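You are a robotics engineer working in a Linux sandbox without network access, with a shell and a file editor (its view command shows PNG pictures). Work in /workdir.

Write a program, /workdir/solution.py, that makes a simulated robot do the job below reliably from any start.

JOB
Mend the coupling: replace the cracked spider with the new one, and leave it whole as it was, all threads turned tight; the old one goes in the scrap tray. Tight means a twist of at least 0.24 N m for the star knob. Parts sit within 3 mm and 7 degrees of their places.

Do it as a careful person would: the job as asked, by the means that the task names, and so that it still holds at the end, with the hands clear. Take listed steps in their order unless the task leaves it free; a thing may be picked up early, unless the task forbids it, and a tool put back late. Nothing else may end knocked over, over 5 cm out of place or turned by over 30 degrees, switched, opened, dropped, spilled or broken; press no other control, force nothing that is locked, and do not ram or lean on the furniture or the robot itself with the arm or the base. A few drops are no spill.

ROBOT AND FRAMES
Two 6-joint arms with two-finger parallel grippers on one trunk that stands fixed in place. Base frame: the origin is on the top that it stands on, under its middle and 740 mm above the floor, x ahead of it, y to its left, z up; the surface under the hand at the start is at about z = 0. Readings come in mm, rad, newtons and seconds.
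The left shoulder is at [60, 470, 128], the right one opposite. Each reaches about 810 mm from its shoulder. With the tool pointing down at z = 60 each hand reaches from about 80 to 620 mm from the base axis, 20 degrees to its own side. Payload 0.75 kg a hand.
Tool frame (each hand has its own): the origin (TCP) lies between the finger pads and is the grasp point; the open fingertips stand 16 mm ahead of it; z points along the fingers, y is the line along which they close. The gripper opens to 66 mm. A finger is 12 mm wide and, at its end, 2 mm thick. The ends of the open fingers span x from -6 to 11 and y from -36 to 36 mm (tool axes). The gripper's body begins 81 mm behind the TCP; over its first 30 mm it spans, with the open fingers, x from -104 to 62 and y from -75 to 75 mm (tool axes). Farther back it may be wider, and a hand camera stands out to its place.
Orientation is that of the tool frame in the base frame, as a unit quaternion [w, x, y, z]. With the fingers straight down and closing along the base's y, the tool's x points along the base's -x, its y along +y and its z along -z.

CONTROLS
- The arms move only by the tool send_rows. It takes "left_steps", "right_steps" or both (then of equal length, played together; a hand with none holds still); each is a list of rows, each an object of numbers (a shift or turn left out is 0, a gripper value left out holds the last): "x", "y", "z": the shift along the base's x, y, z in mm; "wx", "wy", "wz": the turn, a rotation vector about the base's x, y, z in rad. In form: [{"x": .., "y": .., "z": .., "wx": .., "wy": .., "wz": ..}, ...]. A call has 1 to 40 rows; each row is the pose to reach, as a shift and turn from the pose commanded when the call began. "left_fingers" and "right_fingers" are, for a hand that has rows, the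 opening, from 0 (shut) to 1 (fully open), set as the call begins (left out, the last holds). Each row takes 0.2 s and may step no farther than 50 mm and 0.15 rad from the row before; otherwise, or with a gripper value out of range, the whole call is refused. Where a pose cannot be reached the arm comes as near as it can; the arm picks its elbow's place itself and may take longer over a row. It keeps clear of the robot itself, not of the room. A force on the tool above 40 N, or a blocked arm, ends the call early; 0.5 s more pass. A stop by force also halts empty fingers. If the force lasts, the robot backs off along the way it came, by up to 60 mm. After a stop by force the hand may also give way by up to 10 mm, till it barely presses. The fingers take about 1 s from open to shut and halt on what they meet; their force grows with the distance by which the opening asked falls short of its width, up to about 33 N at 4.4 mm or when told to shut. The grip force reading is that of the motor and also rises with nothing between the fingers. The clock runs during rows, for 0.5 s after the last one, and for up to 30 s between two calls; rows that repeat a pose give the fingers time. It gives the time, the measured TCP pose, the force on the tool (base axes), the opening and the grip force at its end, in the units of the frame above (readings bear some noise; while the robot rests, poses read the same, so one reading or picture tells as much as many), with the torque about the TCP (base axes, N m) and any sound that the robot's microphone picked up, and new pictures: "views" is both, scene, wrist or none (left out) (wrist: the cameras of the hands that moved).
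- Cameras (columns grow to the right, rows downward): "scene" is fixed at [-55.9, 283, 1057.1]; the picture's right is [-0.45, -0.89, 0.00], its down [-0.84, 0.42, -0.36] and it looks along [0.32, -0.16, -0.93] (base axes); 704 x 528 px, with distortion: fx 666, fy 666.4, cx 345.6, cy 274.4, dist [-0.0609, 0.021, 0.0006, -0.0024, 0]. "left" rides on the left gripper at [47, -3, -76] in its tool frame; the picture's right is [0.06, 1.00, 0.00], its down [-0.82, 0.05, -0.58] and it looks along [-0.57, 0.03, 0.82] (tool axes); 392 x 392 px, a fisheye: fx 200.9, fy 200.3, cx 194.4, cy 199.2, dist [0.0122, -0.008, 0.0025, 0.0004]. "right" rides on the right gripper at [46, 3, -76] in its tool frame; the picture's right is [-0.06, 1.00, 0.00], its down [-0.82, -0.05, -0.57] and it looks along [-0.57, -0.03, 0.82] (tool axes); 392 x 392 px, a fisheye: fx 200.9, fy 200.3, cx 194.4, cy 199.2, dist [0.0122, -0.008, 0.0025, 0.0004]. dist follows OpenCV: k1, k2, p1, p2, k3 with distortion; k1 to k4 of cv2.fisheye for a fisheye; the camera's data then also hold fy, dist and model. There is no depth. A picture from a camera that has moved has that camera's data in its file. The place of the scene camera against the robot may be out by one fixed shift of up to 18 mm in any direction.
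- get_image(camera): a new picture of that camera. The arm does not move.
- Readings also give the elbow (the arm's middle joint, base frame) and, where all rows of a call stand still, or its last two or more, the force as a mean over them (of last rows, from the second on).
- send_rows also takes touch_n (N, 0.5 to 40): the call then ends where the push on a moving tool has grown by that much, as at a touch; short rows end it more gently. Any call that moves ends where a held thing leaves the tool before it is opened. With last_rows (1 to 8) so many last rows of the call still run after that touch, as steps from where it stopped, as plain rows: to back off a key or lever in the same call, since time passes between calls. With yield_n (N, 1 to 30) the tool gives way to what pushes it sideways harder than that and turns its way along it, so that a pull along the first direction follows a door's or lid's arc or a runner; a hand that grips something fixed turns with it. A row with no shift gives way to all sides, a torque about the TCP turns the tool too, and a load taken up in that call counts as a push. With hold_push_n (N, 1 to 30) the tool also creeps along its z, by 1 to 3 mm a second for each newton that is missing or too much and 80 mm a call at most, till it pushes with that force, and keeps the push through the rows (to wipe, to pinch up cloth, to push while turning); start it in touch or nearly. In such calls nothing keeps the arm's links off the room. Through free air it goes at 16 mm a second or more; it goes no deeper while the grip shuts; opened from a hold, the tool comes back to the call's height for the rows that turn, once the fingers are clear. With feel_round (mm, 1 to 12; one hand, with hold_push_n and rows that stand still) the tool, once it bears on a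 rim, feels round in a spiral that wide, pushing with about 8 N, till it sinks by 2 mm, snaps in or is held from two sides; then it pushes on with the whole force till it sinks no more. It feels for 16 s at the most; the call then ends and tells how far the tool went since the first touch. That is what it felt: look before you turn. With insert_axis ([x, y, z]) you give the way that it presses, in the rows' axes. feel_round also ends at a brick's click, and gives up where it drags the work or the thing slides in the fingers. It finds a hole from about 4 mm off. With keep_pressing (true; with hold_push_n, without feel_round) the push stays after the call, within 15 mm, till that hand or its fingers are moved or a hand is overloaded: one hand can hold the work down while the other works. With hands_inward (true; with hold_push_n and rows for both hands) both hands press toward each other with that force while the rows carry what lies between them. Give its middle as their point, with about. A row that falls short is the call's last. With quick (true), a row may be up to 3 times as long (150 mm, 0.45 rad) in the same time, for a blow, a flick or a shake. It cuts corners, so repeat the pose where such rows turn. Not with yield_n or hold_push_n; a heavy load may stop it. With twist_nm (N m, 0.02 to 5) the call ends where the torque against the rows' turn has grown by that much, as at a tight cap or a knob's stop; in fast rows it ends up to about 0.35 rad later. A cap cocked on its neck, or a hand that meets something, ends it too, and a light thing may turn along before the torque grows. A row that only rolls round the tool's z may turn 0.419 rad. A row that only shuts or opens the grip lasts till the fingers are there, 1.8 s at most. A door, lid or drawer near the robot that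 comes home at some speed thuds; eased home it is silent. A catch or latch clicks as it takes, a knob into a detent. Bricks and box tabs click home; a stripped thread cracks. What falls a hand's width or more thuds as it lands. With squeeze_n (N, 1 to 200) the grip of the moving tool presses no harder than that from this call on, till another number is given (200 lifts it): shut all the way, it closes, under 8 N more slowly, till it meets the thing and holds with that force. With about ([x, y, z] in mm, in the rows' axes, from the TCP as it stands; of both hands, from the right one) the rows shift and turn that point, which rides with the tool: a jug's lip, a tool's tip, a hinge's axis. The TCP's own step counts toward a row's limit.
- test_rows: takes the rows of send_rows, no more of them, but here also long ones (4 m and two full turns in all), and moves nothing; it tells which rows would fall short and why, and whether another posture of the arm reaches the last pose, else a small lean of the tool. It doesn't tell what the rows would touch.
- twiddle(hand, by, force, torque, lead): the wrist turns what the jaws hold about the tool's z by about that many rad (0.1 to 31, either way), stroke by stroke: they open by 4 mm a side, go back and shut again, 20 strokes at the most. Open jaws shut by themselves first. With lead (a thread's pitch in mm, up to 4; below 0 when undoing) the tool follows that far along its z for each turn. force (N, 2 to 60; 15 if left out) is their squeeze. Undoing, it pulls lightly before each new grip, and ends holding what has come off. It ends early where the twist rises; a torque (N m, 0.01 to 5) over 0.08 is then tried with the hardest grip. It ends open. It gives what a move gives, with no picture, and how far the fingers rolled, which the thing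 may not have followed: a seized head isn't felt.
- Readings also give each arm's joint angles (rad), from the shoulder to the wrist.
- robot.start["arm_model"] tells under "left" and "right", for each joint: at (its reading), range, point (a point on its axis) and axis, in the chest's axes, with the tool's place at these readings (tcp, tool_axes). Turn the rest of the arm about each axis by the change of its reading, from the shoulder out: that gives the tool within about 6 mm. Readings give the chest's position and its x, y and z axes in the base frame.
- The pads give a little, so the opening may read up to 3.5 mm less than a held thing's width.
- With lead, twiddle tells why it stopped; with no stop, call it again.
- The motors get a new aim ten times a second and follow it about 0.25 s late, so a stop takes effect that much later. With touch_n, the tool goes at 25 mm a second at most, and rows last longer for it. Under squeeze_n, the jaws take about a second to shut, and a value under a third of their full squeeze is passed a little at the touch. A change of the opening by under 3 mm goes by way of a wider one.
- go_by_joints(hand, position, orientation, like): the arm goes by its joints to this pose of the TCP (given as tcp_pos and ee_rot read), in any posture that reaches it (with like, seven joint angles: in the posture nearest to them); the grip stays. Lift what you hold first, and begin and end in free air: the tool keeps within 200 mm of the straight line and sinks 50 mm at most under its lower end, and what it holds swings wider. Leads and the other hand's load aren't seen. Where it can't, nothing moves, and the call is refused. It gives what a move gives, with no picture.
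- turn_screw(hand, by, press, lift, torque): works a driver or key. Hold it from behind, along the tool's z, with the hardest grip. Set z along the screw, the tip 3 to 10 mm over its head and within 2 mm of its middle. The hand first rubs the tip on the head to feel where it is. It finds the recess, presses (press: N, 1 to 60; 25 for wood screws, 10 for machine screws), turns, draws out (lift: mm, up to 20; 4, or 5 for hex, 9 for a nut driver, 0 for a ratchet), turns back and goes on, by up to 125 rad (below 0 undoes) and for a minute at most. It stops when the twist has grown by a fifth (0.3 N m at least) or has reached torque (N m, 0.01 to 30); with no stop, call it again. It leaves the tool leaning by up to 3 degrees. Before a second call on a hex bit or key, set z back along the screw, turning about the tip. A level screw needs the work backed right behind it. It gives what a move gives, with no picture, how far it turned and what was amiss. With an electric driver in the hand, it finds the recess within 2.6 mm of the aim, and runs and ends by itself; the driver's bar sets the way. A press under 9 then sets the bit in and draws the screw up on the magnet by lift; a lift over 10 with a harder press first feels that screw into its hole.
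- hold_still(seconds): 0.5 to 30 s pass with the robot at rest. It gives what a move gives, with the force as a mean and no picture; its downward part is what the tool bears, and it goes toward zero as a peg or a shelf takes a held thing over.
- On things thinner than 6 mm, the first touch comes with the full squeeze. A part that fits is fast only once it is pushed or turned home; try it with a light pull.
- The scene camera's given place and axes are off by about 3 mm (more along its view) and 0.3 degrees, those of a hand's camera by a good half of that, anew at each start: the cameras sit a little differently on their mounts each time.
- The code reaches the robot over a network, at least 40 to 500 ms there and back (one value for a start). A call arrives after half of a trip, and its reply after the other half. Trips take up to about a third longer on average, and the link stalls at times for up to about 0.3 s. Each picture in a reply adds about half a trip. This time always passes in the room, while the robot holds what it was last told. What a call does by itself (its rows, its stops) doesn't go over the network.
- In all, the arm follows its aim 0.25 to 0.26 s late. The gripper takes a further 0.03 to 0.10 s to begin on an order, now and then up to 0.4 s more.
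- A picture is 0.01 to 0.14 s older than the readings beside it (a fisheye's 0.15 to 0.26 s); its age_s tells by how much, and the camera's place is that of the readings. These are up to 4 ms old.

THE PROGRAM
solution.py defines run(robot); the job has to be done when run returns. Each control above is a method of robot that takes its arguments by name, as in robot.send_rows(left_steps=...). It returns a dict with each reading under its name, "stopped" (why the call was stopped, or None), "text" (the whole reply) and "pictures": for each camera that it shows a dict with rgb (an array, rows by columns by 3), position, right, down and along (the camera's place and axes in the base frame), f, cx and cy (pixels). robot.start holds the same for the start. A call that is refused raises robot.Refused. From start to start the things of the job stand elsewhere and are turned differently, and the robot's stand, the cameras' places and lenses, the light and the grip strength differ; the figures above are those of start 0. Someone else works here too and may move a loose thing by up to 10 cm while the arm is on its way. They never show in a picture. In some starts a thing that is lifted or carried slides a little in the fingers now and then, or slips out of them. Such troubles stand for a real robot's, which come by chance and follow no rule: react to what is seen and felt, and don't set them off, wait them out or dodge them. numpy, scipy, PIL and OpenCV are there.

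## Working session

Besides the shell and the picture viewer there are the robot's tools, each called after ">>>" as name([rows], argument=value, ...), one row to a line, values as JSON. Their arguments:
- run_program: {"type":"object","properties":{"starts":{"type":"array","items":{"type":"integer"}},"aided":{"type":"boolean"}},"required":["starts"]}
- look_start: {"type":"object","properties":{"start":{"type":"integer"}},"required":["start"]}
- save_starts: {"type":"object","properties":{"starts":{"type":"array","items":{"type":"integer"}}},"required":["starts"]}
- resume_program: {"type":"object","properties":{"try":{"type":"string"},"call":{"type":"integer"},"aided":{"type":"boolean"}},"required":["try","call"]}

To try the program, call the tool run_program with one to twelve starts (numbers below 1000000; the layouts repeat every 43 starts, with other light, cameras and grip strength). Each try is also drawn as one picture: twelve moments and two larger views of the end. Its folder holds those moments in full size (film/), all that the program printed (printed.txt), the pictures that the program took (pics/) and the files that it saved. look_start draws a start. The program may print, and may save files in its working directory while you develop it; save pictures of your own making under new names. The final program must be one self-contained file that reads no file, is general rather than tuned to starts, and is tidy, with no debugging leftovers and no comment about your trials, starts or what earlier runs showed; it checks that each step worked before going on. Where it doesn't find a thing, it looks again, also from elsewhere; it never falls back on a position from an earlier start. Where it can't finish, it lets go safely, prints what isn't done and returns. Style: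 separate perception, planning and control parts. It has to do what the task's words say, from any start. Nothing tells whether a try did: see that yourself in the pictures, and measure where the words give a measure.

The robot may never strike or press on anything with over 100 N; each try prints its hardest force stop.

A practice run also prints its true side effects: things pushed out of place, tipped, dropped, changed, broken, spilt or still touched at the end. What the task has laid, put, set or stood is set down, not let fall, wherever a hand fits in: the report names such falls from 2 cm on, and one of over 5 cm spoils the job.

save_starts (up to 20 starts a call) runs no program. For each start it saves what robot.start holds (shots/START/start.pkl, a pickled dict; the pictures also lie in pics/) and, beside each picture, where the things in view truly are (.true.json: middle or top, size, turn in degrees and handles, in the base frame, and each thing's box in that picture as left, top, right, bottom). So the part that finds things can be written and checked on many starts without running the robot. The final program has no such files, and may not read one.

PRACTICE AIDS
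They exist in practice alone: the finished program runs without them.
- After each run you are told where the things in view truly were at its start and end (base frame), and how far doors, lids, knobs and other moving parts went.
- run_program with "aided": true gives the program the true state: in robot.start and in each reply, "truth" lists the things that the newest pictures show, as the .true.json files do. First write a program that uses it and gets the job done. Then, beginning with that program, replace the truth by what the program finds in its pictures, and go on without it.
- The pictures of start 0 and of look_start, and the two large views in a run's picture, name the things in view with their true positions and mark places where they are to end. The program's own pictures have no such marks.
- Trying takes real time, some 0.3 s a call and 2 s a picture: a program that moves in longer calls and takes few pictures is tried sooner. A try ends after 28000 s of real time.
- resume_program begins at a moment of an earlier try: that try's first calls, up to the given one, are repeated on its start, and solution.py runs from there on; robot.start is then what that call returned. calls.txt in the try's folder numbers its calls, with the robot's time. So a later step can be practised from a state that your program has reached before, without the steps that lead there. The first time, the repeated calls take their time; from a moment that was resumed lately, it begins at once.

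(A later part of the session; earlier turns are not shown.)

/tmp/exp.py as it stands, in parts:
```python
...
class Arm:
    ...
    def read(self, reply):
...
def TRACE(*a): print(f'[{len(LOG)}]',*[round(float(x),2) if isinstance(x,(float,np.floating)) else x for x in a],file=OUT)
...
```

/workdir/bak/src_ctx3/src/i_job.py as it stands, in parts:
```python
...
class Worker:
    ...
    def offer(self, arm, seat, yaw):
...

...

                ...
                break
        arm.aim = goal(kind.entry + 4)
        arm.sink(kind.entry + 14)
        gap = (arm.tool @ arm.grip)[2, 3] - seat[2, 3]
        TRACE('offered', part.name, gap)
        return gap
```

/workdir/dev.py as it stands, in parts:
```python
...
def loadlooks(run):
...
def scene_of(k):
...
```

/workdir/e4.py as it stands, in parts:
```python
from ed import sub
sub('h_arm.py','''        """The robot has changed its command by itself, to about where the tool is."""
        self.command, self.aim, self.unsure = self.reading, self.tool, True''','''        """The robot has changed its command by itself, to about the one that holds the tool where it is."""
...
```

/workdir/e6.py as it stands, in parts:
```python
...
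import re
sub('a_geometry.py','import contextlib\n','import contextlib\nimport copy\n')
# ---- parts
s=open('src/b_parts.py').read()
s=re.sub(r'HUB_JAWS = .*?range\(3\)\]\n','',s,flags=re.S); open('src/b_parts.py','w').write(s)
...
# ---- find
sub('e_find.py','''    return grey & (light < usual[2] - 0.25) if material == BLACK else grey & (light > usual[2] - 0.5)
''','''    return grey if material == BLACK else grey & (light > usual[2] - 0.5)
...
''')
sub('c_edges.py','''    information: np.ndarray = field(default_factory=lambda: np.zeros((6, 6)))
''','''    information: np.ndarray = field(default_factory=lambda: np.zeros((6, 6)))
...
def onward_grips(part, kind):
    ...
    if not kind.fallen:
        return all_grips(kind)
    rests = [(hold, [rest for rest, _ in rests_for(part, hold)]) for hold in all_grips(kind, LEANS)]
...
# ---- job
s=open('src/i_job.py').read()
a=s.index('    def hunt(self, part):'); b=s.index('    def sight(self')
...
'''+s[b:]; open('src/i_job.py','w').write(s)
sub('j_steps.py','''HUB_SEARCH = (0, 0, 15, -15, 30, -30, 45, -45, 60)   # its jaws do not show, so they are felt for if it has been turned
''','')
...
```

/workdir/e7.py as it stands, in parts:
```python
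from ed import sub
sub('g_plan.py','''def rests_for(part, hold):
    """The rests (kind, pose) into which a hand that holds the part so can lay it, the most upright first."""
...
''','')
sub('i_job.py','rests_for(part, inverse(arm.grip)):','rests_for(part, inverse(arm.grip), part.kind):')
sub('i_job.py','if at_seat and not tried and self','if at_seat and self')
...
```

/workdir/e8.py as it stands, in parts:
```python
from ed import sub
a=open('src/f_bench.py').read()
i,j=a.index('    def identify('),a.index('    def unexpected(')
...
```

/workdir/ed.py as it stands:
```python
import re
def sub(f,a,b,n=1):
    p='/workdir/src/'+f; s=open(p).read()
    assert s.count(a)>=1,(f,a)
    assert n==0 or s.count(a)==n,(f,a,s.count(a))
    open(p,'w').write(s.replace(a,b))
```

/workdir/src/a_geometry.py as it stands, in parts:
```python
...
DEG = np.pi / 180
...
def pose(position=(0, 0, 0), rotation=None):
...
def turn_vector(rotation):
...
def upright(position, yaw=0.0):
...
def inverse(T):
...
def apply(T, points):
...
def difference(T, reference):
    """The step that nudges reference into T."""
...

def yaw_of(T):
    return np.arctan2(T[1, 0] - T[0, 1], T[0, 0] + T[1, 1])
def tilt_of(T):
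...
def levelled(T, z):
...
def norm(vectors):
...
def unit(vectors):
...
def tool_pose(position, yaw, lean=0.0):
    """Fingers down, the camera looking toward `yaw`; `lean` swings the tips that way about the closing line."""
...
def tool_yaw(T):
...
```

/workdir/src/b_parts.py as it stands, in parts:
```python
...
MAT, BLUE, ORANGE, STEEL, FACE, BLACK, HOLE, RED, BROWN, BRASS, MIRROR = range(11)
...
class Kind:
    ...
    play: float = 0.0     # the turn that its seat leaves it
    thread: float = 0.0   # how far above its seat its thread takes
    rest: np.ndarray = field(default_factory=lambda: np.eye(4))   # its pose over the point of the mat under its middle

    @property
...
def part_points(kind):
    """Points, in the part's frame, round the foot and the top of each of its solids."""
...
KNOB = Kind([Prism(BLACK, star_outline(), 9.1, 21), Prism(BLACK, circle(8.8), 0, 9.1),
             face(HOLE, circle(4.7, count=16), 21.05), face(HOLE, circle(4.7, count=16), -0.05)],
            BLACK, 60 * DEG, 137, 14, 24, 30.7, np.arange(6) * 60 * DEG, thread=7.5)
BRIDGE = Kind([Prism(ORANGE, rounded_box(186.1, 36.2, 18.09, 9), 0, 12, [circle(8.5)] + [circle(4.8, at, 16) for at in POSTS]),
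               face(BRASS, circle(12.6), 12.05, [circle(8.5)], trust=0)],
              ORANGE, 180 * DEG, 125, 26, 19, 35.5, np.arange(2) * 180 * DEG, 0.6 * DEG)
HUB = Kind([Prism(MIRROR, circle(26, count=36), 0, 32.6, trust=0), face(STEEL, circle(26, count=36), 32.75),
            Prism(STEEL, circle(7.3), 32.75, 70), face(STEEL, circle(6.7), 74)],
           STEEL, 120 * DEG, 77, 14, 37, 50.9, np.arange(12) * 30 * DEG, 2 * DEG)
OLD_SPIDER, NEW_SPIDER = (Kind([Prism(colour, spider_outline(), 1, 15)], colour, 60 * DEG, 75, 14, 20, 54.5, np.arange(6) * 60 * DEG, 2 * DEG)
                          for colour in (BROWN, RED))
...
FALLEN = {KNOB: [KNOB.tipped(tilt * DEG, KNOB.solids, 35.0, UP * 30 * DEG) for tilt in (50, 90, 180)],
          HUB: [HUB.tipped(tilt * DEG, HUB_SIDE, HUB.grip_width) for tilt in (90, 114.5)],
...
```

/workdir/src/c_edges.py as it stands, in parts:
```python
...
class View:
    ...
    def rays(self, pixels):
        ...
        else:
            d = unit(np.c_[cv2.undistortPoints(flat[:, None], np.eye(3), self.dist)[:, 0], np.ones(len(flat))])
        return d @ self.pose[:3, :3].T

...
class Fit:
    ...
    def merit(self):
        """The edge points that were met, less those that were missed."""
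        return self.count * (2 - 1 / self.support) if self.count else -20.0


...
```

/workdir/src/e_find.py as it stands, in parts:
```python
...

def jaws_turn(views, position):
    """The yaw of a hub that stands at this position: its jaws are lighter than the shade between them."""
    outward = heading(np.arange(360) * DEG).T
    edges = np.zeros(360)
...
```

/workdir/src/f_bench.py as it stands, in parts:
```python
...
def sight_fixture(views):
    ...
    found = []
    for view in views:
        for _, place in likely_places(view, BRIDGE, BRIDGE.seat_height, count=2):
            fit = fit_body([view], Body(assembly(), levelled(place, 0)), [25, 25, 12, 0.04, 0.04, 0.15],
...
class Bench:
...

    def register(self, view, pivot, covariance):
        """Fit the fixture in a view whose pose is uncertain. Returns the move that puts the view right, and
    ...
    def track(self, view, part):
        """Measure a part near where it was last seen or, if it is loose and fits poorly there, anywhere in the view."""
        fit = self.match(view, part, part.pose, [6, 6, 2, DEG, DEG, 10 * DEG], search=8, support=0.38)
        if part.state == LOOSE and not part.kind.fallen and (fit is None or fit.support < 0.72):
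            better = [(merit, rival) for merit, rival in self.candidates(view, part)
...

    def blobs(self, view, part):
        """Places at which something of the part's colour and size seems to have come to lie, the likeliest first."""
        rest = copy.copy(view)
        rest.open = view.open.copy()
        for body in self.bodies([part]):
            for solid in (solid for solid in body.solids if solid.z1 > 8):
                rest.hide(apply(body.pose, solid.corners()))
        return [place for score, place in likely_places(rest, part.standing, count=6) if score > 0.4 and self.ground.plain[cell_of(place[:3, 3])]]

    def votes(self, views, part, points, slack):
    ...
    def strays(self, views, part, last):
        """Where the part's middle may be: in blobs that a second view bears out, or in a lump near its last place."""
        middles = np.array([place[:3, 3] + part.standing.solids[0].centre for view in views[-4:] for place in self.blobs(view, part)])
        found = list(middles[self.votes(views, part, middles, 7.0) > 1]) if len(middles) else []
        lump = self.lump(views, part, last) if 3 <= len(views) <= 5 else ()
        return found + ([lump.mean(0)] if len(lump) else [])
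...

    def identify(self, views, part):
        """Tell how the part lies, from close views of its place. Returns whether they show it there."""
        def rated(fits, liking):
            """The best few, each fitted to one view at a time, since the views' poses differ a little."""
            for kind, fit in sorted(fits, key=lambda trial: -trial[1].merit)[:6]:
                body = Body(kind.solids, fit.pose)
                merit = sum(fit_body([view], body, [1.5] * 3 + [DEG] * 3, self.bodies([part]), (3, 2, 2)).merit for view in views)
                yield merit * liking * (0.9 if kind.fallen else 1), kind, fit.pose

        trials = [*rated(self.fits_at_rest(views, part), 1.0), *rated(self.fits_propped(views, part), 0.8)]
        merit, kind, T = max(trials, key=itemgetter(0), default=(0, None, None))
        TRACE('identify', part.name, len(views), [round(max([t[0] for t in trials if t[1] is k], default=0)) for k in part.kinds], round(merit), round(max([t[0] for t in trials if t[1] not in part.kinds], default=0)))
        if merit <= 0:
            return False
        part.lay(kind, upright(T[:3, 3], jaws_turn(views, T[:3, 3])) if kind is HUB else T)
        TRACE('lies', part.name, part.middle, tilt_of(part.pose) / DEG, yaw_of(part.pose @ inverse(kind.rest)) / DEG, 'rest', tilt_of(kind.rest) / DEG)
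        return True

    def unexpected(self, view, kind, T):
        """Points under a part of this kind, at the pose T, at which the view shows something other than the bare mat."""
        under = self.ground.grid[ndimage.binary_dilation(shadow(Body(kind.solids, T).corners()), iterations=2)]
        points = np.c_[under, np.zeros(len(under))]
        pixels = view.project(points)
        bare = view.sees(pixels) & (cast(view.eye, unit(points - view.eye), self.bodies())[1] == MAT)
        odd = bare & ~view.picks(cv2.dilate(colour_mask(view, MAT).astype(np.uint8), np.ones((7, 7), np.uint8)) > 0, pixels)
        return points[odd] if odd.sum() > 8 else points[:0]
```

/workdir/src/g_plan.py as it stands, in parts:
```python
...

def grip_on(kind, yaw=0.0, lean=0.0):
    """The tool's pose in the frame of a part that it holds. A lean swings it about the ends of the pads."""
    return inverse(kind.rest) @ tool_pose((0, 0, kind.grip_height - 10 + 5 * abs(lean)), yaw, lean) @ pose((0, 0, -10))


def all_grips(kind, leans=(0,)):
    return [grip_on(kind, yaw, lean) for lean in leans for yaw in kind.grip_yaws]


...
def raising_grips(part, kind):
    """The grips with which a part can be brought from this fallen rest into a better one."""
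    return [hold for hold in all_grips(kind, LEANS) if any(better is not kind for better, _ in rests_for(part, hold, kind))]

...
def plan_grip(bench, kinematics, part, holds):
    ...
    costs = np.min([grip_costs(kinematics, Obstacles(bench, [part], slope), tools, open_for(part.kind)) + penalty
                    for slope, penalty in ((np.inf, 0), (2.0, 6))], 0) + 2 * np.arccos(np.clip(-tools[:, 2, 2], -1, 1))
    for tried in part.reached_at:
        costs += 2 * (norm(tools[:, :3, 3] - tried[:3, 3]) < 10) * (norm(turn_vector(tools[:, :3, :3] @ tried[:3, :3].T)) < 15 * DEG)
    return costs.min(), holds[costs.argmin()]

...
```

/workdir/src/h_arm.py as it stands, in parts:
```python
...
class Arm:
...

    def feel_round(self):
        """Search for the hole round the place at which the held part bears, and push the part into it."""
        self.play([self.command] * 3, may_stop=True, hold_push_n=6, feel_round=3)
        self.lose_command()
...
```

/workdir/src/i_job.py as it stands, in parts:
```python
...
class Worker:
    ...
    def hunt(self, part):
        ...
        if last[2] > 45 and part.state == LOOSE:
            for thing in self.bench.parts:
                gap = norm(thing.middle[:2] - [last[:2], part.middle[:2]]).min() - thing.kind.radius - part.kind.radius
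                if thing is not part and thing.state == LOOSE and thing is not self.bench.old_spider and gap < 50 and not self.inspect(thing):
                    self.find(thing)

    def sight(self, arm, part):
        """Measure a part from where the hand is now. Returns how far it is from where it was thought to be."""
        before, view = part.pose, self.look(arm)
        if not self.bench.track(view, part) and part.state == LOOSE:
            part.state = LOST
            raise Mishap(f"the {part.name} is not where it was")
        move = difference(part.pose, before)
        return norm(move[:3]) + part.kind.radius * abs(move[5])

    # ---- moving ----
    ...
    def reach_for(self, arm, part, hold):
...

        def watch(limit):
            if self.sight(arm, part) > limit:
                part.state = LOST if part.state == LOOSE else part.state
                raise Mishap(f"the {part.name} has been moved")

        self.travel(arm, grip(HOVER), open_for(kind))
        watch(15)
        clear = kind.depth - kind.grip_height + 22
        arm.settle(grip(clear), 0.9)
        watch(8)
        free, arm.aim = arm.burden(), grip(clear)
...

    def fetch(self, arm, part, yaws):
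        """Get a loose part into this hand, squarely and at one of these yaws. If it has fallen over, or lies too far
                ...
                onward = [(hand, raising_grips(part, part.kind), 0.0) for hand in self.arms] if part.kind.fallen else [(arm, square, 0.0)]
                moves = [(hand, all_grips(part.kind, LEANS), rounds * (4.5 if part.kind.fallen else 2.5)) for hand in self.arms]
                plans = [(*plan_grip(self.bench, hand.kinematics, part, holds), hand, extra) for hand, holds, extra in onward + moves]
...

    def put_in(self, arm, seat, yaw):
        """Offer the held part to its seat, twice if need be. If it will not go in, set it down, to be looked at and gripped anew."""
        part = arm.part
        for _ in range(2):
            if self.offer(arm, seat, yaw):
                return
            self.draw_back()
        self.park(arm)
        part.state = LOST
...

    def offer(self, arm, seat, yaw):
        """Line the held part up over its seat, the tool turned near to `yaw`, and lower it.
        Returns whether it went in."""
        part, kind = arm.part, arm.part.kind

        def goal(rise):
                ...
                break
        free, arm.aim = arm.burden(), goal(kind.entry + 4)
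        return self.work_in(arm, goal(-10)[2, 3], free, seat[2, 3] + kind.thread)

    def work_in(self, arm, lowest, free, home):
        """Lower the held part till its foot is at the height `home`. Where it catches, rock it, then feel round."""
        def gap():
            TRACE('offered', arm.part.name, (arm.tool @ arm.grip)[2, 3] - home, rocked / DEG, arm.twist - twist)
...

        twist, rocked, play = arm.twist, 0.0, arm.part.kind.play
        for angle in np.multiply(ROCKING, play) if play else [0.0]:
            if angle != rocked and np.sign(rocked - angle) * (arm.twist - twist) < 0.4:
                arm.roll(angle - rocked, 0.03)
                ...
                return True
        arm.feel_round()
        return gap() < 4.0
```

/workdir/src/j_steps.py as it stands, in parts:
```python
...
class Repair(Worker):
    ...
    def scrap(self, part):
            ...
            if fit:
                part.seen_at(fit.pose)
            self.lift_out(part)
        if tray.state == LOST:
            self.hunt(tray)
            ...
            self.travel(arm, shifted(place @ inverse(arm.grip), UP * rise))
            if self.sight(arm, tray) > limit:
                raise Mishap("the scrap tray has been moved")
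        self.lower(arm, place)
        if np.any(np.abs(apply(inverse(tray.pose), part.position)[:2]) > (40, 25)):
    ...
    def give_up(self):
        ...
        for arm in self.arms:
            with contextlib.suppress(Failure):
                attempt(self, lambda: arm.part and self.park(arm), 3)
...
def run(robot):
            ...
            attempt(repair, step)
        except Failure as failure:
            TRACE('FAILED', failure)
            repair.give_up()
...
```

View /workdir/v/p.png

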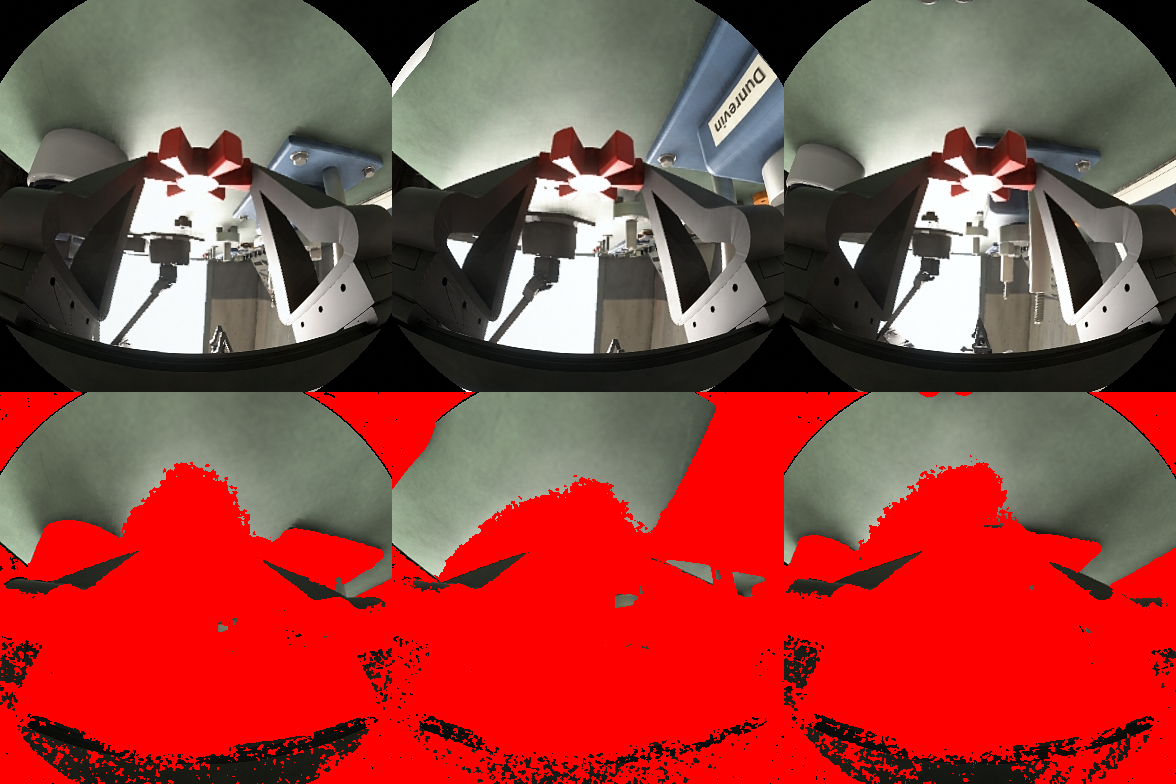

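```bash
cd /workdir; python3 - <<'E'
from ed import sub
sub('c_edges.py','''            d = unit(np.c_[cv2.undistortPoints(flat[:, None], np.eye(3), self.dist)[:, 0], np.ones(len(flat))])
''','''            straight = cv2.undistortPoints(flat[:, None], np.eye(3), self.dist)[:, 0] if len(flat) else flat
            d = unit(np.c_[straight, np.ones(len(flat))])
''')
sub('e_find.py','''def jaws_turn(views, position):
    """The yaw of a hub that stands at this position: its jaws are lighter than the shade between them."""
''','''def jaws_turn(views, positions):
    """The yaw of a hub that stands at a position in each view: its jaws are lighter than the shade between them."""
''')
sub('e_find.py','''    for view in views:
        pixels = view.project(position + np.vstack([np.c_[25.7 * outward, np.full(360, z)] for z in (3, 5, 7, 9)]))''','''    for view, position in zip(views, positions):
        pixels = view.project(position + np.vstack([np.c_[25.7 * outward, np.full(360, z)] for z in (4, 6, 8, 10)]))''')
sub('f_bench.py','''    def blobs(self, view, part):
        """Places at which something of the part's colour and size seems to have come to lie, the likeliest first."""
        rest = copy.copy(view)
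        rest.open = view.open.copy()
        for body in self.bodies([part]):
            for solid in (solid for solid in body.solids if solid.z1 > 8):
                rest.hide(apply(body.pose, solid.corners()))
        return [place for score, place in likely_places(rest, part.standing, count=6) if score > 0.4 and self.ground.plain[cell_of(place[:3, 3])]]
''','''    def without_known(self, view, but=(), lowest=0.0):
        """The view, less all the known solids that stand higher than `lowest`."""
        rest = copy.copy(view)
        rest.open = view.open.copy()
        for body in self.bodies(but):
            for solid in (solid for solid in body.solids if solid.z1 > lowest):
                rest.hide(apply(body.pose, solid.corners()))
        return rest

    def blobs(self, view, part):
        """Places at which something of the part's colour and size seems to have come to lie, the likeliest first."""
        places = likely_places(self.without_known(view, [part], 8.0), part.standing, count=6)
        return [place for score, place in places if score > 0.4 and self.ground.plain[cell_of(place[:3, 3])]]
''')
sub('f_bench.py','''        middles = np.array([place[:3, 3] + part.standing.solids[0].centre for view in views[-4:] for place in self.blobs(view, part)])
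        found = list(middles[self.votes(views, part, middles, 7.0) > 1]) if len(middles) else []
''','''        middles = np.array([place[:3, 3] + part.standing.solids[0].centre for view in views[-4:] for place in self.blobs(view, part)])
        found = list(middles[self.votes(views[-4:], part, middles, 7.0) > 1]) if len(middles) else []
''')
s=open('src/f_bench.py').read()
i=s.index('    def identify(self, views, part):')
s=s[:i]+'''    def identify(self, views, part):
        """Tell how the part lies, from close views of its place. Returns whether they show it there."""
        def rated(fits, liking):
            """The best few, each fitted to one view at a time, since the views' poses differ a little."""
            for kind, fit in sorted(fits, key=lambda trial: -trial[1].merit)[:6]:
                singles = [fit_body([view], Body(kind.solids, fit.pose), [2, 2, 1.5, DEG, DEG, DEG], self.bodies([part]), (4, 3, 2, 2))
                           for view in views]
                TRIALS.append((kind in part.kinds, kind, fit.pose, [(f.count, f.support) for f in singles]))
                if sum(single.count for single in singles) >= 45:
                    yield sum(single.merit for single in singles) * liking * (0.9 if kind.fallen else 1), fit.pose, singles

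        trials = [*rated(self.fits_at_rest(views, part), 1.0), *rated(self.fits_propped(views, part), 0.8)]
        merit, T, singles = max(trials, key=itemgetter(0), default=(0, None, None))
        TRACE('identify', part.name, len(views), round(merit), [f.count for f in singles or ()])
        if merit <= 0:
            return False
        kind = min([*part.kinds, *PROPPED.get(part.standing, ())],
                   key=lambda kind: tilt_of(T @ inverse(kind.rest)) - 10 * DEG * (kind in part.kinds))
        part.lay(kind, upright(T[:3, 3], jaws_turn(views, [single.pose[:3, 3] for single in singles])) if kind is HUB else T)
        TRACE('lies', part.name, part.middle, tilt_of(part.pose) / DEG, yaw_of(part.pose @ inverse(kind.rest)) / DEG, 'rest', tilt_of(kind.rest) / DEG)
        return True

    def unexpected(self, view, kind, T):
        """Points under a part of this kind, at the pose T, at which the view shows the edges of something on the mat."""
        under = self.ground.grid[ndimage.binary_dilation(shadow(Body(kind.solids, T).corners()), iterations=2)]
        points = np.c_[under, np.zeros(len(under))]
        light = tones(cv2.GaussianBlur(view.rgb, (0, 0), 1.0))[..., 2]
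        edges = ndimage.maximum_filter(light, 7) - ndimage.minimum_filter(light, 7) > 0.2
        bare = ndimage.binary_erosion(self.without_known(view).open, iterations=4)
        odd = view.picks(bare & edges & ~colour_mask(view, MAT), view.project(points))
        return points[odd] if odd.sum() > 5 else points[:0]
'''
open('src/f_bench.py','w').write(s)
E
cat > t45.py <<'E'
# replay all identify calls of runs 020/021 -> ident.pkl
from t34 import *
def one(run):
    cv2.setNumThreads(1); out=[]
    L=open(f'runs/{run}/trace.txt').read().split('\n'); K=loadlooks(run); g0=[x for x in K if x['ground'] is not None][0]
    off=np.array([t['centre'] for t in pickle.load(open(f'runs/{run}/log.pkl','rb'))['truth'] if t['name']=='bearing bridge'][0])-g0['fixture'][:3,3]; off[2]=0
    for l in L:
        m=re.match(r'\[(\d+)\] identify (\D+) (\d+) ',l)
        if not m: continue
        c,name,n=int(m[1]),m[2],int(m[3]); ks=[k for k in K if k['call']<=c][-n:]
        if len(out)>14: break
        V,b,part=scene(ks[::-1],g0,name); V=V[::-1]
        tr=[t for k in K if k['call']<=c for t in (k['truth'] or []) if t['name']==TN.get(name,name) and 'centre' in t and k['call']>=ks[0]['call']]
        dev.TRIALS=[]
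        try: b.identify(V,part)
        except Exception as e: print(run,c,e); continue
        rows=[]
        for std,kind,T,fs in dev.TRIALS:
            cs=Body(kind.solids,T).corners(); loc=np.vstack([s.corners() for s in kind.solids]); mid=apply(T,(loc.min(0)+loc.max(0))/2)+off
            e=min([(norm(mid-t['centre']),abs(tilt_of(T)/DEG-t['tilt'])) for t in tr],default=(999,0))
            rows.append((std,kind.fallen,e,fs))
        out.append((run,c,name,rows))
    return out
if __name__=='__main__':
    with mp.Pool(2) as p: R=sum(p.map(one,[d[5:] for d in sorted(glob.glob('runs/02[01]_*'))],1),[])
    pickle.dump(R,open('ident.pkl','wb')); print(len(R))
E
time python3 t45.py
```

```text
171
real	3m32.116s
user	6m48.798s
sys	0m4.651s
```

```bash
cd /workdir; cat > t46.py <<'E'
import pickle,numpy as np
R=pickle.load(open('ident.pkl','rb'))
def mm(fs): return sum(c for c,s in fs), sum(c*(1/s-1) if c else 20 for c,s in fs)
for wm in (1.0,0.7,0.5):
  good=[];bad=[]
  for run,c,name,rows in R:
    if not rows: continue
    sc=[]
    for std,fallen,e,fs in rows:
        met,miss=mm(fs)
        if met>=30: sc.append(((met-wm*miss)*(1 if std else .8)*(.9 if fallen else 1),met,miss,e,std))
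    if not sc: continue
    s,met,miss,e,std=max(sc)
    ok=e[0]<9 and (e[1]<12 or name=='bridge' and e[1]>168)
    (good if ok else bad).append((round(s),name[-4:],met,round(miss),round(e[0]),round(e[1]),int(std),run[1:3]+run[9:],c))
  print(wm,len(good),len(bad)); print(' good',[g[:4] for g in sorted(good)[:14]]); print(' bad',sorted(bad)[::-1][:12 if wm==.7 else 0], [b[0] for b in sorted(bad)[::-1][:24]])
E
python3 t46.py
```

```text
1.0 103 11
 good [(-1499, 'tray', 1298, 2797), (-59, ' hub', 71, 130), (-3, ' hub', 54, 58), (-2, ' hub', 52, 55), (-1, ' hub', 55, 56), (4, ' hub', 61, 55), (6, ' hub', 59, 52), (6, ' hub', 63, 55), (8, ' hub', 62, 51), (8, ' hub', 62, 51), (12, ' hub', 66, 49), (14, ' hub', 53, 38), (14, ' hub', 66, 46), (14, ' hub', 66, 47)]
 bad [] [94, 80, 75, 22, 15, -16, -22, -24, -76, -92, -564]
0.7 103 11
 good [(-660, 'tray', 1298, 2797), (-20, ' hub', 71, 130), (11, ' hub', 55, 56), (11, ' hub', 55, 61), (12, ' hub', 53, 57), (16, ' hub', 61, 55), (19, ' hub', 59, 54), (19, ' hub', 62, 51), (20, ' hub', 59, 52), (21, ' hub', 62, 56), (23, ' hub', 66, 49), (24, ' hub', 53, 38), (24, ' hub', 59, 46), (24, ' hub', 66, 46)]
 bad [(118, 'idge', 205, 125, 19, 1, 1, '216', 192), (109, 'idge', 189, 114, 22, 0, 1, '216', 383), (109, 'idge', 143, 49, 13, 3, 1, '2120', 173), (25, 'idge', 35, 11, 42, 27, 1, '207', 172), (20, 'idge', 33, 18, 51, 90, 1, '207', 214), (-3, 'knob', 31, 49, 219, 90, 1, '2019', 321), (-6, 'knob', 32, 56, 242, 50, 1, '2019', 148), (-9, 'knob', 30, 57, 33, 41, 1, '2022', 108), (-45, 'knob', 30, 114, 274, 50, 1, '2019', 307), (-51, 'knob', 48, 150, 391, 0, 1, '202', 171), (-114, 'idge', 1300, 2084, 29, 0, 0, '207', 212)] [118, 109, 109, 25, 20, -3, -6, -9, -45, -51, -114]
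0.5 103 11
 good [(-100, 'tray', 1298, 2797), (6, ' hub', 71, 130), (19, ' hub', 55, 56), (22, ' hub', 53, 57), (22, ' hub', 55, 61), (24, ' hub', 56, 58), (27, ' hub', 59, 59), (29, ' hub', 59, 54), (30, ' hub', 59, 52), (30, ' hub', 66, 49), (31, ' hub', 53, 38), (31, ' hub', 62, 56), (32, ' hub', 54, 36), (32, ' hub', 57, 44)]
 bad [] [186, 142, 132, 118, 27, 24, 6, 4, 1, -24, -24]
```

```bash
cd /workdir; python3 - <<'E'
import pickle
R=pickle.load(open('ident.pkl','rb'))
for run,c,name,rows in R:
    if 'tray' in name and rows:
        b=max(rows,key=lambda r:sum(c*s for c,s in r[3])); print(run,c,round(b[2][0]),[(c,round(s,2)) for c,s in b[3]])
E
grep -h "match scrap tray" runs/019_*/trace.txt runs/021_*/trace.txt | awk '{print $6}' | sort -n | tr '\n' ' '; echo; grep -l "scrap tray has been moved\|scrap tray is not" runs/*/trace.txt
```

```text
020_start17 386 3 [(10, 0.23), (10, 0.28), (1, 0.04), (0, 0.0), (11, 0.15), (0, 0.0), (0, 0.0), (0, 0.0), (54, 0.58), (44, 0.51), (27, 0.33), (30, 0.37), (41, 0.47), (15, 0.38), (15, 0.35), (25, 0.27), (19, 0.19), (24, 0.23), (21, 0.33), (0, 0.0), (0, 0.0), (33, 0.34), (30, 0.3), (22, 0.22), (23, 0.26), (0, 0.0), (0, 0.0), (0, 0.0), (0, 0.0), (0, 0.0), (0, 0.0), (34, 0.35), (30, 0.29), (30, 0.32), (15, 0.22), (24, 0.28), (3, 0.07), (4, 0.08), (0, 0.0), (0, 0.0), (0, 0.0), (0, 0.0), (114, 0.83), (133, 0.86), (150, 0.92), (0, 0.0), (0, 0.0), (0, 0.0), (0, 0.0), (0, 0.0), (25, 0.27), (27, 0.31), (29, 0.28), (0, 0.0), (0, 0.0), (0, 0.0), (0, 0.0), (0, 0.0), (0, 0.0), (6, 0.29), (0, 0.0), (0, 0.0), (0, 0.0), (0, 0.0), (0, 0.0), (0, 0.0), (0, 0.0), (0, 0.0), (0, 0.0), (23, 0.24), (22, 0.27), (23, 0.27), (29, 0.3), (0, 0.0), (0, 0.0), (0, 0.0), (0, 0.0), (12, 0.21), (0, 0.0), (110, 0.9)]
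020_start17 387 3 [(112, 0.92)]
020_start2 188 2 [(61, 0.5), (113, 0.88), (81, 0.62)]
020_start2 226 2 [(67, 0.51), (118, 0.89), (82, 0.63)]
020_start7 185 2 [(40, 0.3), (96, 0.73), (76, 0.58)]
021_start10 184 3 [(57, 0.44), (113, 0.88), (84, 0.65)]
021_start18 170 3 [(41, 0.31), (114, 0.88), (75, 0.57)]
021_start6 203 2 [(66, 0.5), (77, 0.83), (79, 0.6)]
021_start9 223 3 [(105, 0.81), (116, 0.89), (81, 0.62)]
0.0 0.0 0.0 0.0 0.0 0.0 0.0 0.0 0.0 0.0 0.0 0.0 0.0 0.0 0.0 0.0 0.0 0.0 0.0 0.0 0.0 0.0 0.0 0.0 0.0 0.0 0.0 0.0 0.0 0.0 0.0 0.0 0.0 0.0 0.0 0.0 0.0 0.0 0.0 0.0 0.0 0.0 0.0 0.0 0.0 0.0 0.0 0.01 0.02 0.02 0.02 0.02 0.02 0.02 0.02 0.02 0.02 0.02 0.03 0.03 0.03 0.03 0.03 0.03 0.03 0.03 0.03 0.03 0.03 0.04 0.04 0.04 0.04 0.04 0.05 0.05 0.05 0.05 0.05 0.05 0.05 0.06 0.06 0.06 0.06 0.06 0.06 0.07 0.07 0.07 0.07 0.07 0.07 0.08 0.08 0.08 0.08 0.09 0.09 0.09 0.09 0.09 0.09 0.09 0.1 0.1 0.1 0.11 0.11 0.11 0.12 0.12 0.12 0.12 0.13 0.14 0.14 0.14 0.14 0.15 0.15 0.16 0.16 0.16 0.16 0.16 0.16 0.16 0.16 0.16 0.16 0.16 0.17 0.17 0.17 0.17 0.18 0.18 0.18 0.18 0.18 0.18 0.18 0.18 0.19 0.19 0.19 0.19 0.2 0.2 0.2 0.2 0.2 0.2 0.2 0.2 0.2 0.2 0.21 0.21 0.21 0.21 0.21 0.21 0.21 0.21 0.21 0.22 0.22 0.22 0.22 0.22 0.22 0.22 0.22 0.22 0.22 0.22 0.23 0.23 0.23 0.23 0.23 0.23 0.23 0.23 0.23 0.23 0.23 0.23 0.23 0.24 0.24 0.24 0.24 0.24 0.24 0.24 0.24 0.24 0.25 0.25 0.25 0.25 0.25 0.25 0.25 0.26 0.26 0.26 0.26 0.26 0.26 0.26 0.26 0.26 0.27 0.27 0.27 0.27 0.27 0.27 0.27 0.27 0.27 0.27 0.27 0.27 0.27 0.27 0.27 0.27 0.28 0.28 0.28 0.28 0.28 0.29 0.29 0.29 0.29 0.29 0.29 0.29 0.29 0.29 0.3 0.3 0.3 0.3 0.3 0.3 0.3 0.3 0.3 0.3 0.3 0.3 0.31 0.31 0.31 0.31 0.31 0.31 0.31 0.32 0.32 0.32 0.32 0.32 0.32 0.32 0.32 0.32 0.32 0.32 0.33 0.33 0.33 0.33 0.33 0.33 0.33 0.33 0.33 0.33 0.33 0.33 0.33 0.34 0.34 0.34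 0.34 0.34 0.34 0.34 0.35 0.35 0.35 0.35 0.35 0.35 0.35 0.35 0.36 0.36 0.36 0.36 0.36 0.37 0.37 0.37 0.37 0.37 0.37 0.37 0.38 0.38 0.38 0.38 0.38 0.38 0.39 0.39 0.39 0.39 0.39 0.41 0.41 0.41 0.41 0.41 0.42 0.42 0.42 0.43 0.43 0.43 0.43 0.43 0.43 0.43 0.44 0.44 0.44 0.44 0.44 0.44 0.44 0.44 0.44 0.44 0.45 0.45 0.45 0.45 0.45 0.45 0.45 0.45 0.46 0.46 0.46 0.46 0.47 0.47 0.48 0.48 0.48 0.48 0.49 0.49 0.49 0.49 0.49 0.49 0.5 0.5 0.51 0.51 0.51 0.52 0.52 0.52 0.52 0.53 0.53 0.53 0.53 0.53 0.53 0.53 0.53 0.55 0.56 0.56 0.56 0.56 0.57 0.57 0.57 0.58 0.58 0.59 0.6 0.6 0.61 0.62 0.62 0.63 0.64 0.64 0.65 0.66 0.67 0.68 0.68 0.68 0.69 0.69 0.7 0.7 0.7 0.7 0.71 0.71 0.71 0.72 0.72 0.73 0.73 0.73 0.74 0.75 0.75 0.77 0.77 0.77 0.78 0.78 0.78 0.79 0.79 0.8 0.8 0.8 0.81 0.81 0.81 0.81 0.81 0.81 0.82 0.82 0.83 0.84 0.85 0.86 0.86 0.86 0.86 0.87 0.87 0.88 0.88 0.88 0.89 0.89 0.89 0.9 0.9 0.9 0.9 0.9 0.91 0.91 0.91 0.91 0.92 0.92 0.92 0.92 0.92 0.93 0.93 0.93 0.93 0.94 0.94 0.94 0.94 0.94 0.95 0.95 0.95 0.96 0.96 0.96 0.96 0.96 0.96 0.97 0.97 0.97 0.97 0.97 0.98 0.98 0.98 0.98 0.98 0.98 0.98 0.98 0.98 0.99 0.99 0.99 0.99 0.99 0.99 0.99 0.99 0.99 0.99 0.99 0.99 0.99 0.99 0.99 1.0 1.0 1.0 1.0 1.0 1.0 1.0 1.0 1.0 1.0 1.0 1.0 1.0 1.0 1.0 1.0 
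```

```bash
cd /workdir; cat replay.py | head -40; cat build.py; cat exp7.py | head -30
```

```text
import sys,os,pickle,runpy,shutil
run,sol=sys.argv[1],os.path.abspath(sys.argv[2]); d='/workdir/runs/'+run; f=open(d+'/log.pkl','rb'); L=[]
try:
    while True: L.append(pickle.load(f))
except Exception: pass
tmp='/tmp/rp_'+run; os.makedirs(tmp,exist_ok=True); os.chdir(tmp)
import cv2
def fat(r):
    for p in r['pictures'].values():
        if p['rgb'].ndim<3: p['rgb']=cv2.imdecode(p['rgb'],1)
    return r
class R:
    start=L[0]; Refused=KeyError; i=0
    def __getattr__(s,n):
        def call(**k):
            R.i+=1; assert L[R.i][0]==n,(R.i,n); return fat(L[R.i][2])
        return call
runpy.run_path(sol)['run'](R()); os.remove('log.pkl')
import glob,sys
parts=[open(f).read() for f in sorted(glob.glob('/workdir/src/*.py'))]
if len(sys.argv)>1: parts+= [open('/workdir/devhook.py').read()]+[open(a).read() for a in sys.argv[1:] if a!='-']
open('/workdir/solution.py','w').write(''.join(parts))

RNG=np.random.default_rng(int(time.time()*1000)%100000)
DROPPED=[]
def park(self,arm,taker=None):
    part=arm.part
    place=plan_spot(self.bench,part,arm.grip,arm.kinematics,arm.kinematics,self.other(arm).kinematics)
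    points=np.vstack([hand_points(66),apply(arm.grip,underside(part.kind))])
    route=plan_route(arm.kinematics,Obstacles(self.bench),arm.tool,shifted(place@inverse(arm.grip),UP*HOVER),points)
    k=int(len(route)*RNG.uniform(0.6,0.95))
    T=nudged(shifted(route[k],UP*RNG.uniform(0,110)),np.r_[0,0,0,RNG.normal(0,0.05,3)])
    if arm.kinematics.spare_reach(T)<5: T=route[k]
    arm.follow(route[:k]+[T])
    TRACE('DROP',part.name,(arm.tool@arm.grip)[:3,3])
    at=(arm.tool@arm.grip)
    arm.follow([shifted(T,(-20,0,0))],66); arm.play([arm.command]*8)
    arm.part=None; part.state=LOOSE; part.pose=levelled(at,0)
    v=self.look(arm)
    name={'bridge':'bearing bridge'}.get(part.name,part.name).replace('left ','').replace('right ','')
    c=[t for t in arm.reply.get('truth') or [] if t['name']==name and 'centre' in t and t['centre'][2]<140]
    if not c:
        TRACE('REST',part.name,'unseen'); return
    t=min(c,key=lambda t:norm(np.array(t['centre'][:2])-at[:2,3]))
    TRACE('REST',part.name,round(at[2,3]),t['centre'],'tilt',t['tilt'],'moved',round(norm(np.array(t['centre'][:2])-at[:2,3])))
    part.pose=upright([*t['centre'][:2],0],t['yaw']*DEG)
    self.bench.ground.block([part.position],60)
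    for z in (220,130,100):
        for _ in range(20):
            G=tool_pose(part.position+[*RNG.normal(0,z/10,2),z],arm.kinematics.azimuth(part.position)+RNG.uniform(-2.4,2.4))
            if arm.kinematics.spare_reach(G)>5 and Obstacles(self.bench).rise_needed(G,hand_points(66),12)<0:
                self.travel(arm,G,66); self.look(arm); break
```

```bash
cd /workdir; python3 - <<'E'
from ed import sub
sub('f_bench.py','''                TRIALS.append((kind in part.kinds, kind, fit.pose, [(f.count, f.support) for f in singles]))
''','')
sub('c_edges.py','''        """The edge points that were met, less those that were missed."""
        return self.count * (2 - 1 / self.support) if self.count else -20.0
''','''        """The edge points that were met, less a share of those that were missed."""
        return self.count * (1.7 - 0.7 / self.support) if self.count else -14.0
''')
sub('f_bench.py','''        """Measure a part near where it was last seen or, if it is loose and fits poorly there, anywhere in the view."""
''','''        """Measure a part near where it was last seen or, if it is loose and fits poorly there, anywhere in the view.
        Returns the fit, or None."""
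''')
sub('f_bench.py','''            part.seen_at(fit.pose)
        return fit is not None
''','''            part.seen_at(fit.pose)
        return fit
''')
sub('i_job.py','''    def sight(self, arm, part):
        """Measure a part from where the hand is now. Returns how far it is from where it was thought to be."""
        before, view = part.pose, self.look(arm)
        if not self.bench.track(view, part) and part.state == LOOSE:
            part.state = LOST
            raise Mishap(f"the {part.name} is not where it was")
        move = difference(part.pose, before)
        return norm(move[:3]) + part.kind.radius * abs(move[5])
''','''    def sight(self, arm, part, limit=np.inf):
        """Measure a part from where the hand is now. It should lie within `limit` of where it was thought to be."""
        before, fit = part.pose, self.bench.track(self.look(arm), part)
        move = difference(part.pose, before)
        if fit is None and part.state == LOOSE or norm(move[:3]) + part.kind.radius * abs(move[5]) > limit:
            if part.state == LOOSE and (fit is None or fit.support < 0.8 or part.standing is HUB):   # its jaws do not show from above
                part.state = LOST
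            raise Mishap(f"the {part.name} is not where it was")
''')
sub('i_job.py','''        def watch(limit):
            if self.sight(arm, part) > limit:
                part.state = LOST if part.state == LOOSE else part.state
                raise Mishap(f"the {part.name} has been moved")

''','')
sub('i_job.py','watch(15)','self.sight(arm, part, 15)')
sub('i_job.py','watch(8)','self.sight(arm, part, 8)',0)
sub('j_steps.py','''            if self.sight(arm, tray) > limit:
                raise Mishap("the scrap tray has been moved")
''','''            self.sight(arm, tray, limit)
''')
# off-centre grips
sub('b_parts.py','''    thread: float = 0.0   # how far above its seat its thread takes
''','''    thread: float = 0.0   # how far above its seat its thread takes
    offsets: tuple = (0,)   # from its middle, along its length, at which it may be gripped
''')
sub('b_parts.py','''np.arange(2) * 180 * DEG, 0.6 * DEG)''','''np.arange(2) * 180 * DEG, 0.6 * DEG, offsets=(0, -32, 32, -58, 58))''')
sub('g_plan.py','''def grip_on(kind, yaw=0.0, lean=0.0):
    """The tool's pose in the frame of a part that it holds. A lean swings it about the ends of the pads."""
    return inverse(kind.rest) @ tool_pose((0, 0, kind.grip_height - 10 + 5 * abs(lean)), yaw, lean) @ pose((0, 0, -10))


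def all_grips(kind, leans=(0,)):
    return [grip_on(kind, yaw, lean) for lean in leans for yaw in kind.grip_yaws]
''','''def grip_on(kind, yaw=0.0, lean=0.0, offset=0.0):
    """The tool's pose in the frame of a part that it holds. A lean swings it about the ends of the pads."""
    return pose((offset, 0, 0)) @ inverse(kind.rest) @ tool_pose((0, 0, kind.grip_height - 10 + 5 * abs(lean)), yaw, lean) @ pose((0, 0, -10))


def all_grips(kind):
    return [grip_on(kind, *way) for way in itertools.product(kind.grip_yaws, LEANS, kind.offsets)]
''')
sub('g_plan.py','all_grips(kind, LEANS)','all_grips(kind)')
sub('i_job.py','all_grips(part.kind, LEANS)','all_grips(part.kind)')
sub('g_plan.py','''                    for slope, penalty in ((np.inf, 0), (2.0, 6))], 0) + 2 * np.arccos(np.clip(-tools[:, 2, 2], -1, 1))
''','''                    for slope, penalty in ((np.inf, 0), (2.0, 6))], 0)
    costs += 2 * np.arccos(np.clip(-tools[:, 2, 2], -1, 1)) + (norm(tools[:, :2, 3] - part.middle[:2]) / 35) ** 2
''')
s=open('src/i_job.py').read()
i,j=s.index('    def fetch(self'),s.index('    def put_in(self')
s=s[:i]+'''    def fetch(self, arm, part, yaws, make_room=True):
        """Get a loose part into this hand, squarely and at one of these yaws. If it has fallen over, or lies too far
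        off or too near to something for that, either hand first moves it, or its neighbour, to lie better."""
        square = [grip_on(part.standing, yaw) for yaw in yaws]
        for rounds in range(1, 11):
            if part.state == LOST:
                self.hunt(part)
            if part.state != HELD:
                onward = [(hand, raising_grips(part, part.kind), 0.0) for hand in self.arms] if part.kind.fallen else [(arm, square, 0.0)]
                moves = [(hand, all_grips(part.kind), rounds * (4.5 if part.kind.fallen else 2.5)) for hand in self.arms]
                plans = [(*plan_grip(self.bench, hand.kinematics, part, holds), hand, extra) for hand, holds, extra in onward + moves]
                TRACE('fetch', part.name, [round(float(m[0]), 2) for m in plans])
                cost, hold, hand, _ = min(plans, key=lambda plan: plan[0] + plan[3])
                if not np.isfinite(cost):
                    self.make_room(part, self.bench.neighbours(part, [part.middle], 25) if make_room else [])
                    continue
                TRACE('hold', hand.side, tool_yaw(squared(part) @ hold) / DEG, 180 - tilt_of(squared(part) @ hold) / DEG, hold[:3, 3])
                part.reached_at.append(squared(part) @ hold)
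                self.pick_up(hand, part, hold)
            if arm.part is part and not part.kind.fallen and any(alike(inverse(arm.grip), hold, 20, 10 * DEG) for hold in square):
                return
            self.park(self.holder(part), arm, square)
        raise Failure(f"the {part.name} could not be brought within reach")

    def make_room(self, part, neighbours):
        """Move the nearest of a part's neighbours away from it."""
        if not neighbours:
            raise Failure(f"neither hand can get at the {part.name}")
        thing, arm = neighbours[0], self.nearest_arm(neighbours[0].middle)
        self.fetch(arm, thing, thing.standing.grip_yaws, make_room=False)
        self.park(arm)

'''+s[j:]
open('src/i_job.py','w').write(s)
sub('i_job.py','''            for thing in self.bench.parts:
                gap = norm(thing.middle[:2] - [last[:2], part.middle[:2]]).min() - thing.kind.radius - part.kind.radius
                if thing is not part and thing.state == LOOSE and thing is not self.bench.old_spider and gap < 50 and not self.inspect(thing):
                    self.find(thing)
''','''            for thing in self.bench.neighbours(part, [last, part.middle], 50):
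                if not self.inspect(thing):
                    self.find(thing)
''')
sub('f_bench.py','''    def register(self, view, pivot, covariance):''','''    def neighbours(self, part, places, gap):
        """The loose parts still to be fitted that lie within this gap of the part at any of these places, the nearest first."""
        things = [thing for thing in self.parts if thing.state == LOOSE and thing not in (part, self.old_spider, self.tray)]
        gaps = [norm(np.array(places)[:, None, :2] - thing.corners()[:, :2]).min() - part.kind.radius for thing in things]
        return [things[k] for k in np.argsort(gaps) if gaps[k] < gap]

    def register(self, view, pivot, covariance):''')
sub('a_geometry.py','''def yaw_of(T):''','''def alike(T, reference, shift, angle):
    step = difference(T, reference)
    return norm(step[:3]) < shift and norm(step[3:]) < angle


def yaw_of(T):''')
sub('g_plan.py','''    for tried in part.reached_at:
        costs += 2 * (norm(tools[:, :3, 3] - tried[:3, 3]) < 10) * (norm(turn_vector(tools[:, :3, :3] @ tried[:3, :3].T)) < 15 * DEG)
''','''    costs += [2 * sum(alike(tool, tried, 10, 15 * DEG) for tried in part.reached_at) for tool in tools]
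''')
# wider feel on the second offer
sub('h_arm.py','''    def feel_round(self):''','''    def feel_round(self, width):''')
sub('h_arm.py','feel_round=3)','feel_round=width)')
sub('i_job.py','''        for _ in range(2):
            if self.offer(arm, seat, yaw):
                return
            self.draw_back()
''','''        for width in (3, 5):
            self.line_up(arm, seat, yaw)
            if self.work_in(arm, seat[2, 3] + part.kind.thread, width):
                return
            self.draw_back()
''')
sub('i_job.py','''    def offer(self, arm, seat, yaw):
        """Line the held part up over its seat, the tool turned near to `yaw`, and lower it.
        Returns whether it went in."""
        part, kind = arm.part, arm.part.kind
''','''    def line_up(self, arm, seat, yaw):
        """Bring the held part just over its seat, the tool turned near to `yaw`."""
        kind = arm.part.kind
''')
sub('i_job.py','''        free, arm.aim = arm.burden(), goal(kind.entry + 4)
        return self.work_in(arm, goal(-10)[2, 3], free, seat[2, 3] + kind.thread)

    def work_in(self, arm, lowest, free, home):
        """Lower the held part till its foot is at the height `home`. Where it catches, rock it, then feel round."""
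''','''        arm.aim = goal(kind.entry + 4)

    def work_in(self, arm, home, width):
        """Lower the held part till its foot is at the height `home`. Where it catches, rock it, then feel round this widely.
        Returns whether it went in."""
''')
sub('i_job.py','''        twist, rocked, play = arm.twist, 0.0, arm.part.kind.play
''','''        twist, rocked, play = arm.twist, 0.0, arm.part.kind.play
        free, lowest = arm.burden(), arm.aim[2, 3] - arm.part.kind.entry - 14
''')
sub('i_job.py','arm.feel_round()','arm.feel_round(width)')
E
grep -n "def burden" -A4 src/h_arm.py; grep -n "Mishap\b.*moved\|all_grips" src/*.py t28.py
```

```text
151:    def burden(self):
152-        """How hard the tool bears on something below it: the mm by which it is held back, or a like share of the force."""
153-        return np.array([self.tool[2, 3] - self.aim[2, 3], self.force[2] / 3])
154-
155-    def sink(self, lowest, free, push=4.0, step=3.0):
src/g_plan.py:101:def all_grips(kind):
src/g_plan.py:125:    return [hold for hold in all_grips(kind) if any(better is not kind for better, _ in rests_for(part, hold, kind))]
src/i_job.py:330:                moves = [(hand, all_grips(part.kind), rounds * (4.5 if part.kind.fallen else 2.5)) for hand in self.arms]
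```

```bash
cd /workdir; python3 - <<'E'
from ed import sub
sub('i_job.py','''            self.line_up(arm, seat, yaw)
            if self.work_in(arm, seat[2, 3] + part.kind.thread, width):
''','''            free = self.line_up(arm, seat, yaw)
            if self.work_in(arm, free, seat[2, 3] + part.kind.thread, width):
''')
sub('i_job.py','''        """Bring the held part just over its seat, the tool turned near to `yaw`."""''','''        """Bring the held part just over its seat, the tool turned near to `yaw`. Returns the arm's burden there."""''')
sub('i_job.py','''        arm.aim = goal(kind.entry + 4)

    def work_in(self, arm, home, width):''','''        free, arm.aim = arm.burden(), goal(kind.entry + 4)
        return free

    def work_in(self, arm, free, home, width):''')
sub('i_job.py','''        free, lowest = arm.burden(), arm.aim[2, 3] - arm.part.kind.entry - 14
''','''        lowest = arm.aim[2, 3] - arm.part.kind.entry - 14
''')
sub('f_bench.py','''norm(np.array(places)[:, None, :2] - thing.corners()[:, :2]).min() - part.kind.radius for thing in things]''','''norm(np.array(places)[:, None, :2] - apply(thing.pose, part_points(thing.kind))[:, :2]).min() - part.kind.radius for thing in things]''')
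sub('j_steps.py','''        except Failure as failure:
            TRACE('FAILED', failure)''','''        except Exception as failure:
            TRACE('FAILED', failure, '' if isinstance(failure, Failure) else traceback.format_exc())''')
sub('j_steps.py','contextlib.suppress(Failure)','contextlib.suppress(Exception)',0)
E
cat > t47.py <<'E'
from t34 import *
import dev
for run,name,c in (('021_start16','bridge',523),('021_start15','upper hub',314)):
    K=loadlooks(run); g0=[x for x in K if x['ground'] is not None]; ks=[k for k in K if k['call']<=c]
    V,b,part=scene(ks[-1:],g0[0],name); b.ground.height=np.array(g0[-1]['ground'],float)
    st=pickle.load(open(f'runs/{run}/log.pkl','rb'))
    if name=='bridge': part.lay(BRIDGE,upright([337.14,-32.08,0],89.69*DEG))
    else:
        kind=FALLEN[HUB][1]; part.lay(kind,upright([180.13,187.98,0],145.16*DEG)@kind.rest)
    print(b.fixture.pose[:3,3],[t.name for t in b.neighbours(part,[part.middle],25)])
    for side in ('left','right'):
        kin=Kinematics(st['arm_model'][side],pose((0,0,128)))
        cost,hold=plan_grip(b,kin,part,all_grips(part.kind)); print(side,round(cost,2),hold[:3,3],round(180-tilt_of(squared(part)@hold)/DEG))
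        if name!='bridge':
            kn=b.knobs[0]; cost,hold=plan_grip(b,kin,kn,all_grips(KNOB)); print(' knob',round(cost,2),round(180-tilt_of(squared(kn)@hold)/DEG))
        else:
            for dx in (-9,-5,0,5):
              for dy in (0,40,80):
                part.lay(BRIDGE,upright([337.14+dx,-32.08+dy,0],89.69*DEG)); cost,hold=plan_grip(b,kin,part,all_grips(part.kind)); print((dx,dy,round(cost,1)),end=' ')
            print(); part.lay(BRIDGE,upright([337.14,-32.08,0],89.69*DEG))
K={k['call']:k for k in loadlooks('021_start18')}
for c,at in ((266,(118,70)),(271,(132,-98)),(276,(188,98))):
    v,b,P=scene_of(K[c]); P['new spider'].pose=K[c]['tool']@K[c]['grip']; print(len(b.unexpected(v,NEW_SPIDER,upright([*at,0]))))
# a known part made unknown must be noticed
for k in list(K.values())[8:60:2]:
    v,b,P=scene_of(k)
    for p in b.parts[:6]:
        if p.state==LOOSE and norm(p.position-k['tool'][:3,3])<110: p.state=LOST; print(p.name[-6:],len(b.unexpected(v,KNOB,levelled(p.pose,0))),end='; '); p.state=LOOSE
E
python3 t47.py 2>&1 | sed 's/np.float64//g'
```

```text
[248.25  48.67   0.  ] []
left 5.4 [-53.31  -0.    20.27] 28
(-9, 0, (inf)) (-9, 40, (inf)) (-9, 80, (inf)) (-5, 0, (7.1)) (-5, 40, (inf)) (-5, 80, (inf)) (0, 0, (5.4)) (0, 40, (inf)) (0, 80, (inf)) (5, 0, (4.6)) (5, 40, (7.1)) (5, 80, (5.2)) 
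right 4.72 [-58.   0.  19.] 0
(-9, 0, (4.9)) (-9, 40, (inf)) (-9, 80, (inf)) (-5, 0, (4.8)) (-5, 40, (inf)) (-5, 80, (inf)) (0, 0, (4.7)) (0, 40, (inf)) (0, 80, (inf)) (5, 0, (3.9)) (5, 40, (4.5)) (5, 80, (5.1)) 
[293.76  45.71   0.  ] ['left star knob']
left inf [-5.46  0.   20.89] 0
 knob 3.73 12
right inf [-5.46  0.   20.89] 0
 knob 5.46 35
0
0
0
r knob 39; er hub 45; spider 0; spider 107; spider 111; spider 111; r knob 0; spider 107; spider 92; 
```

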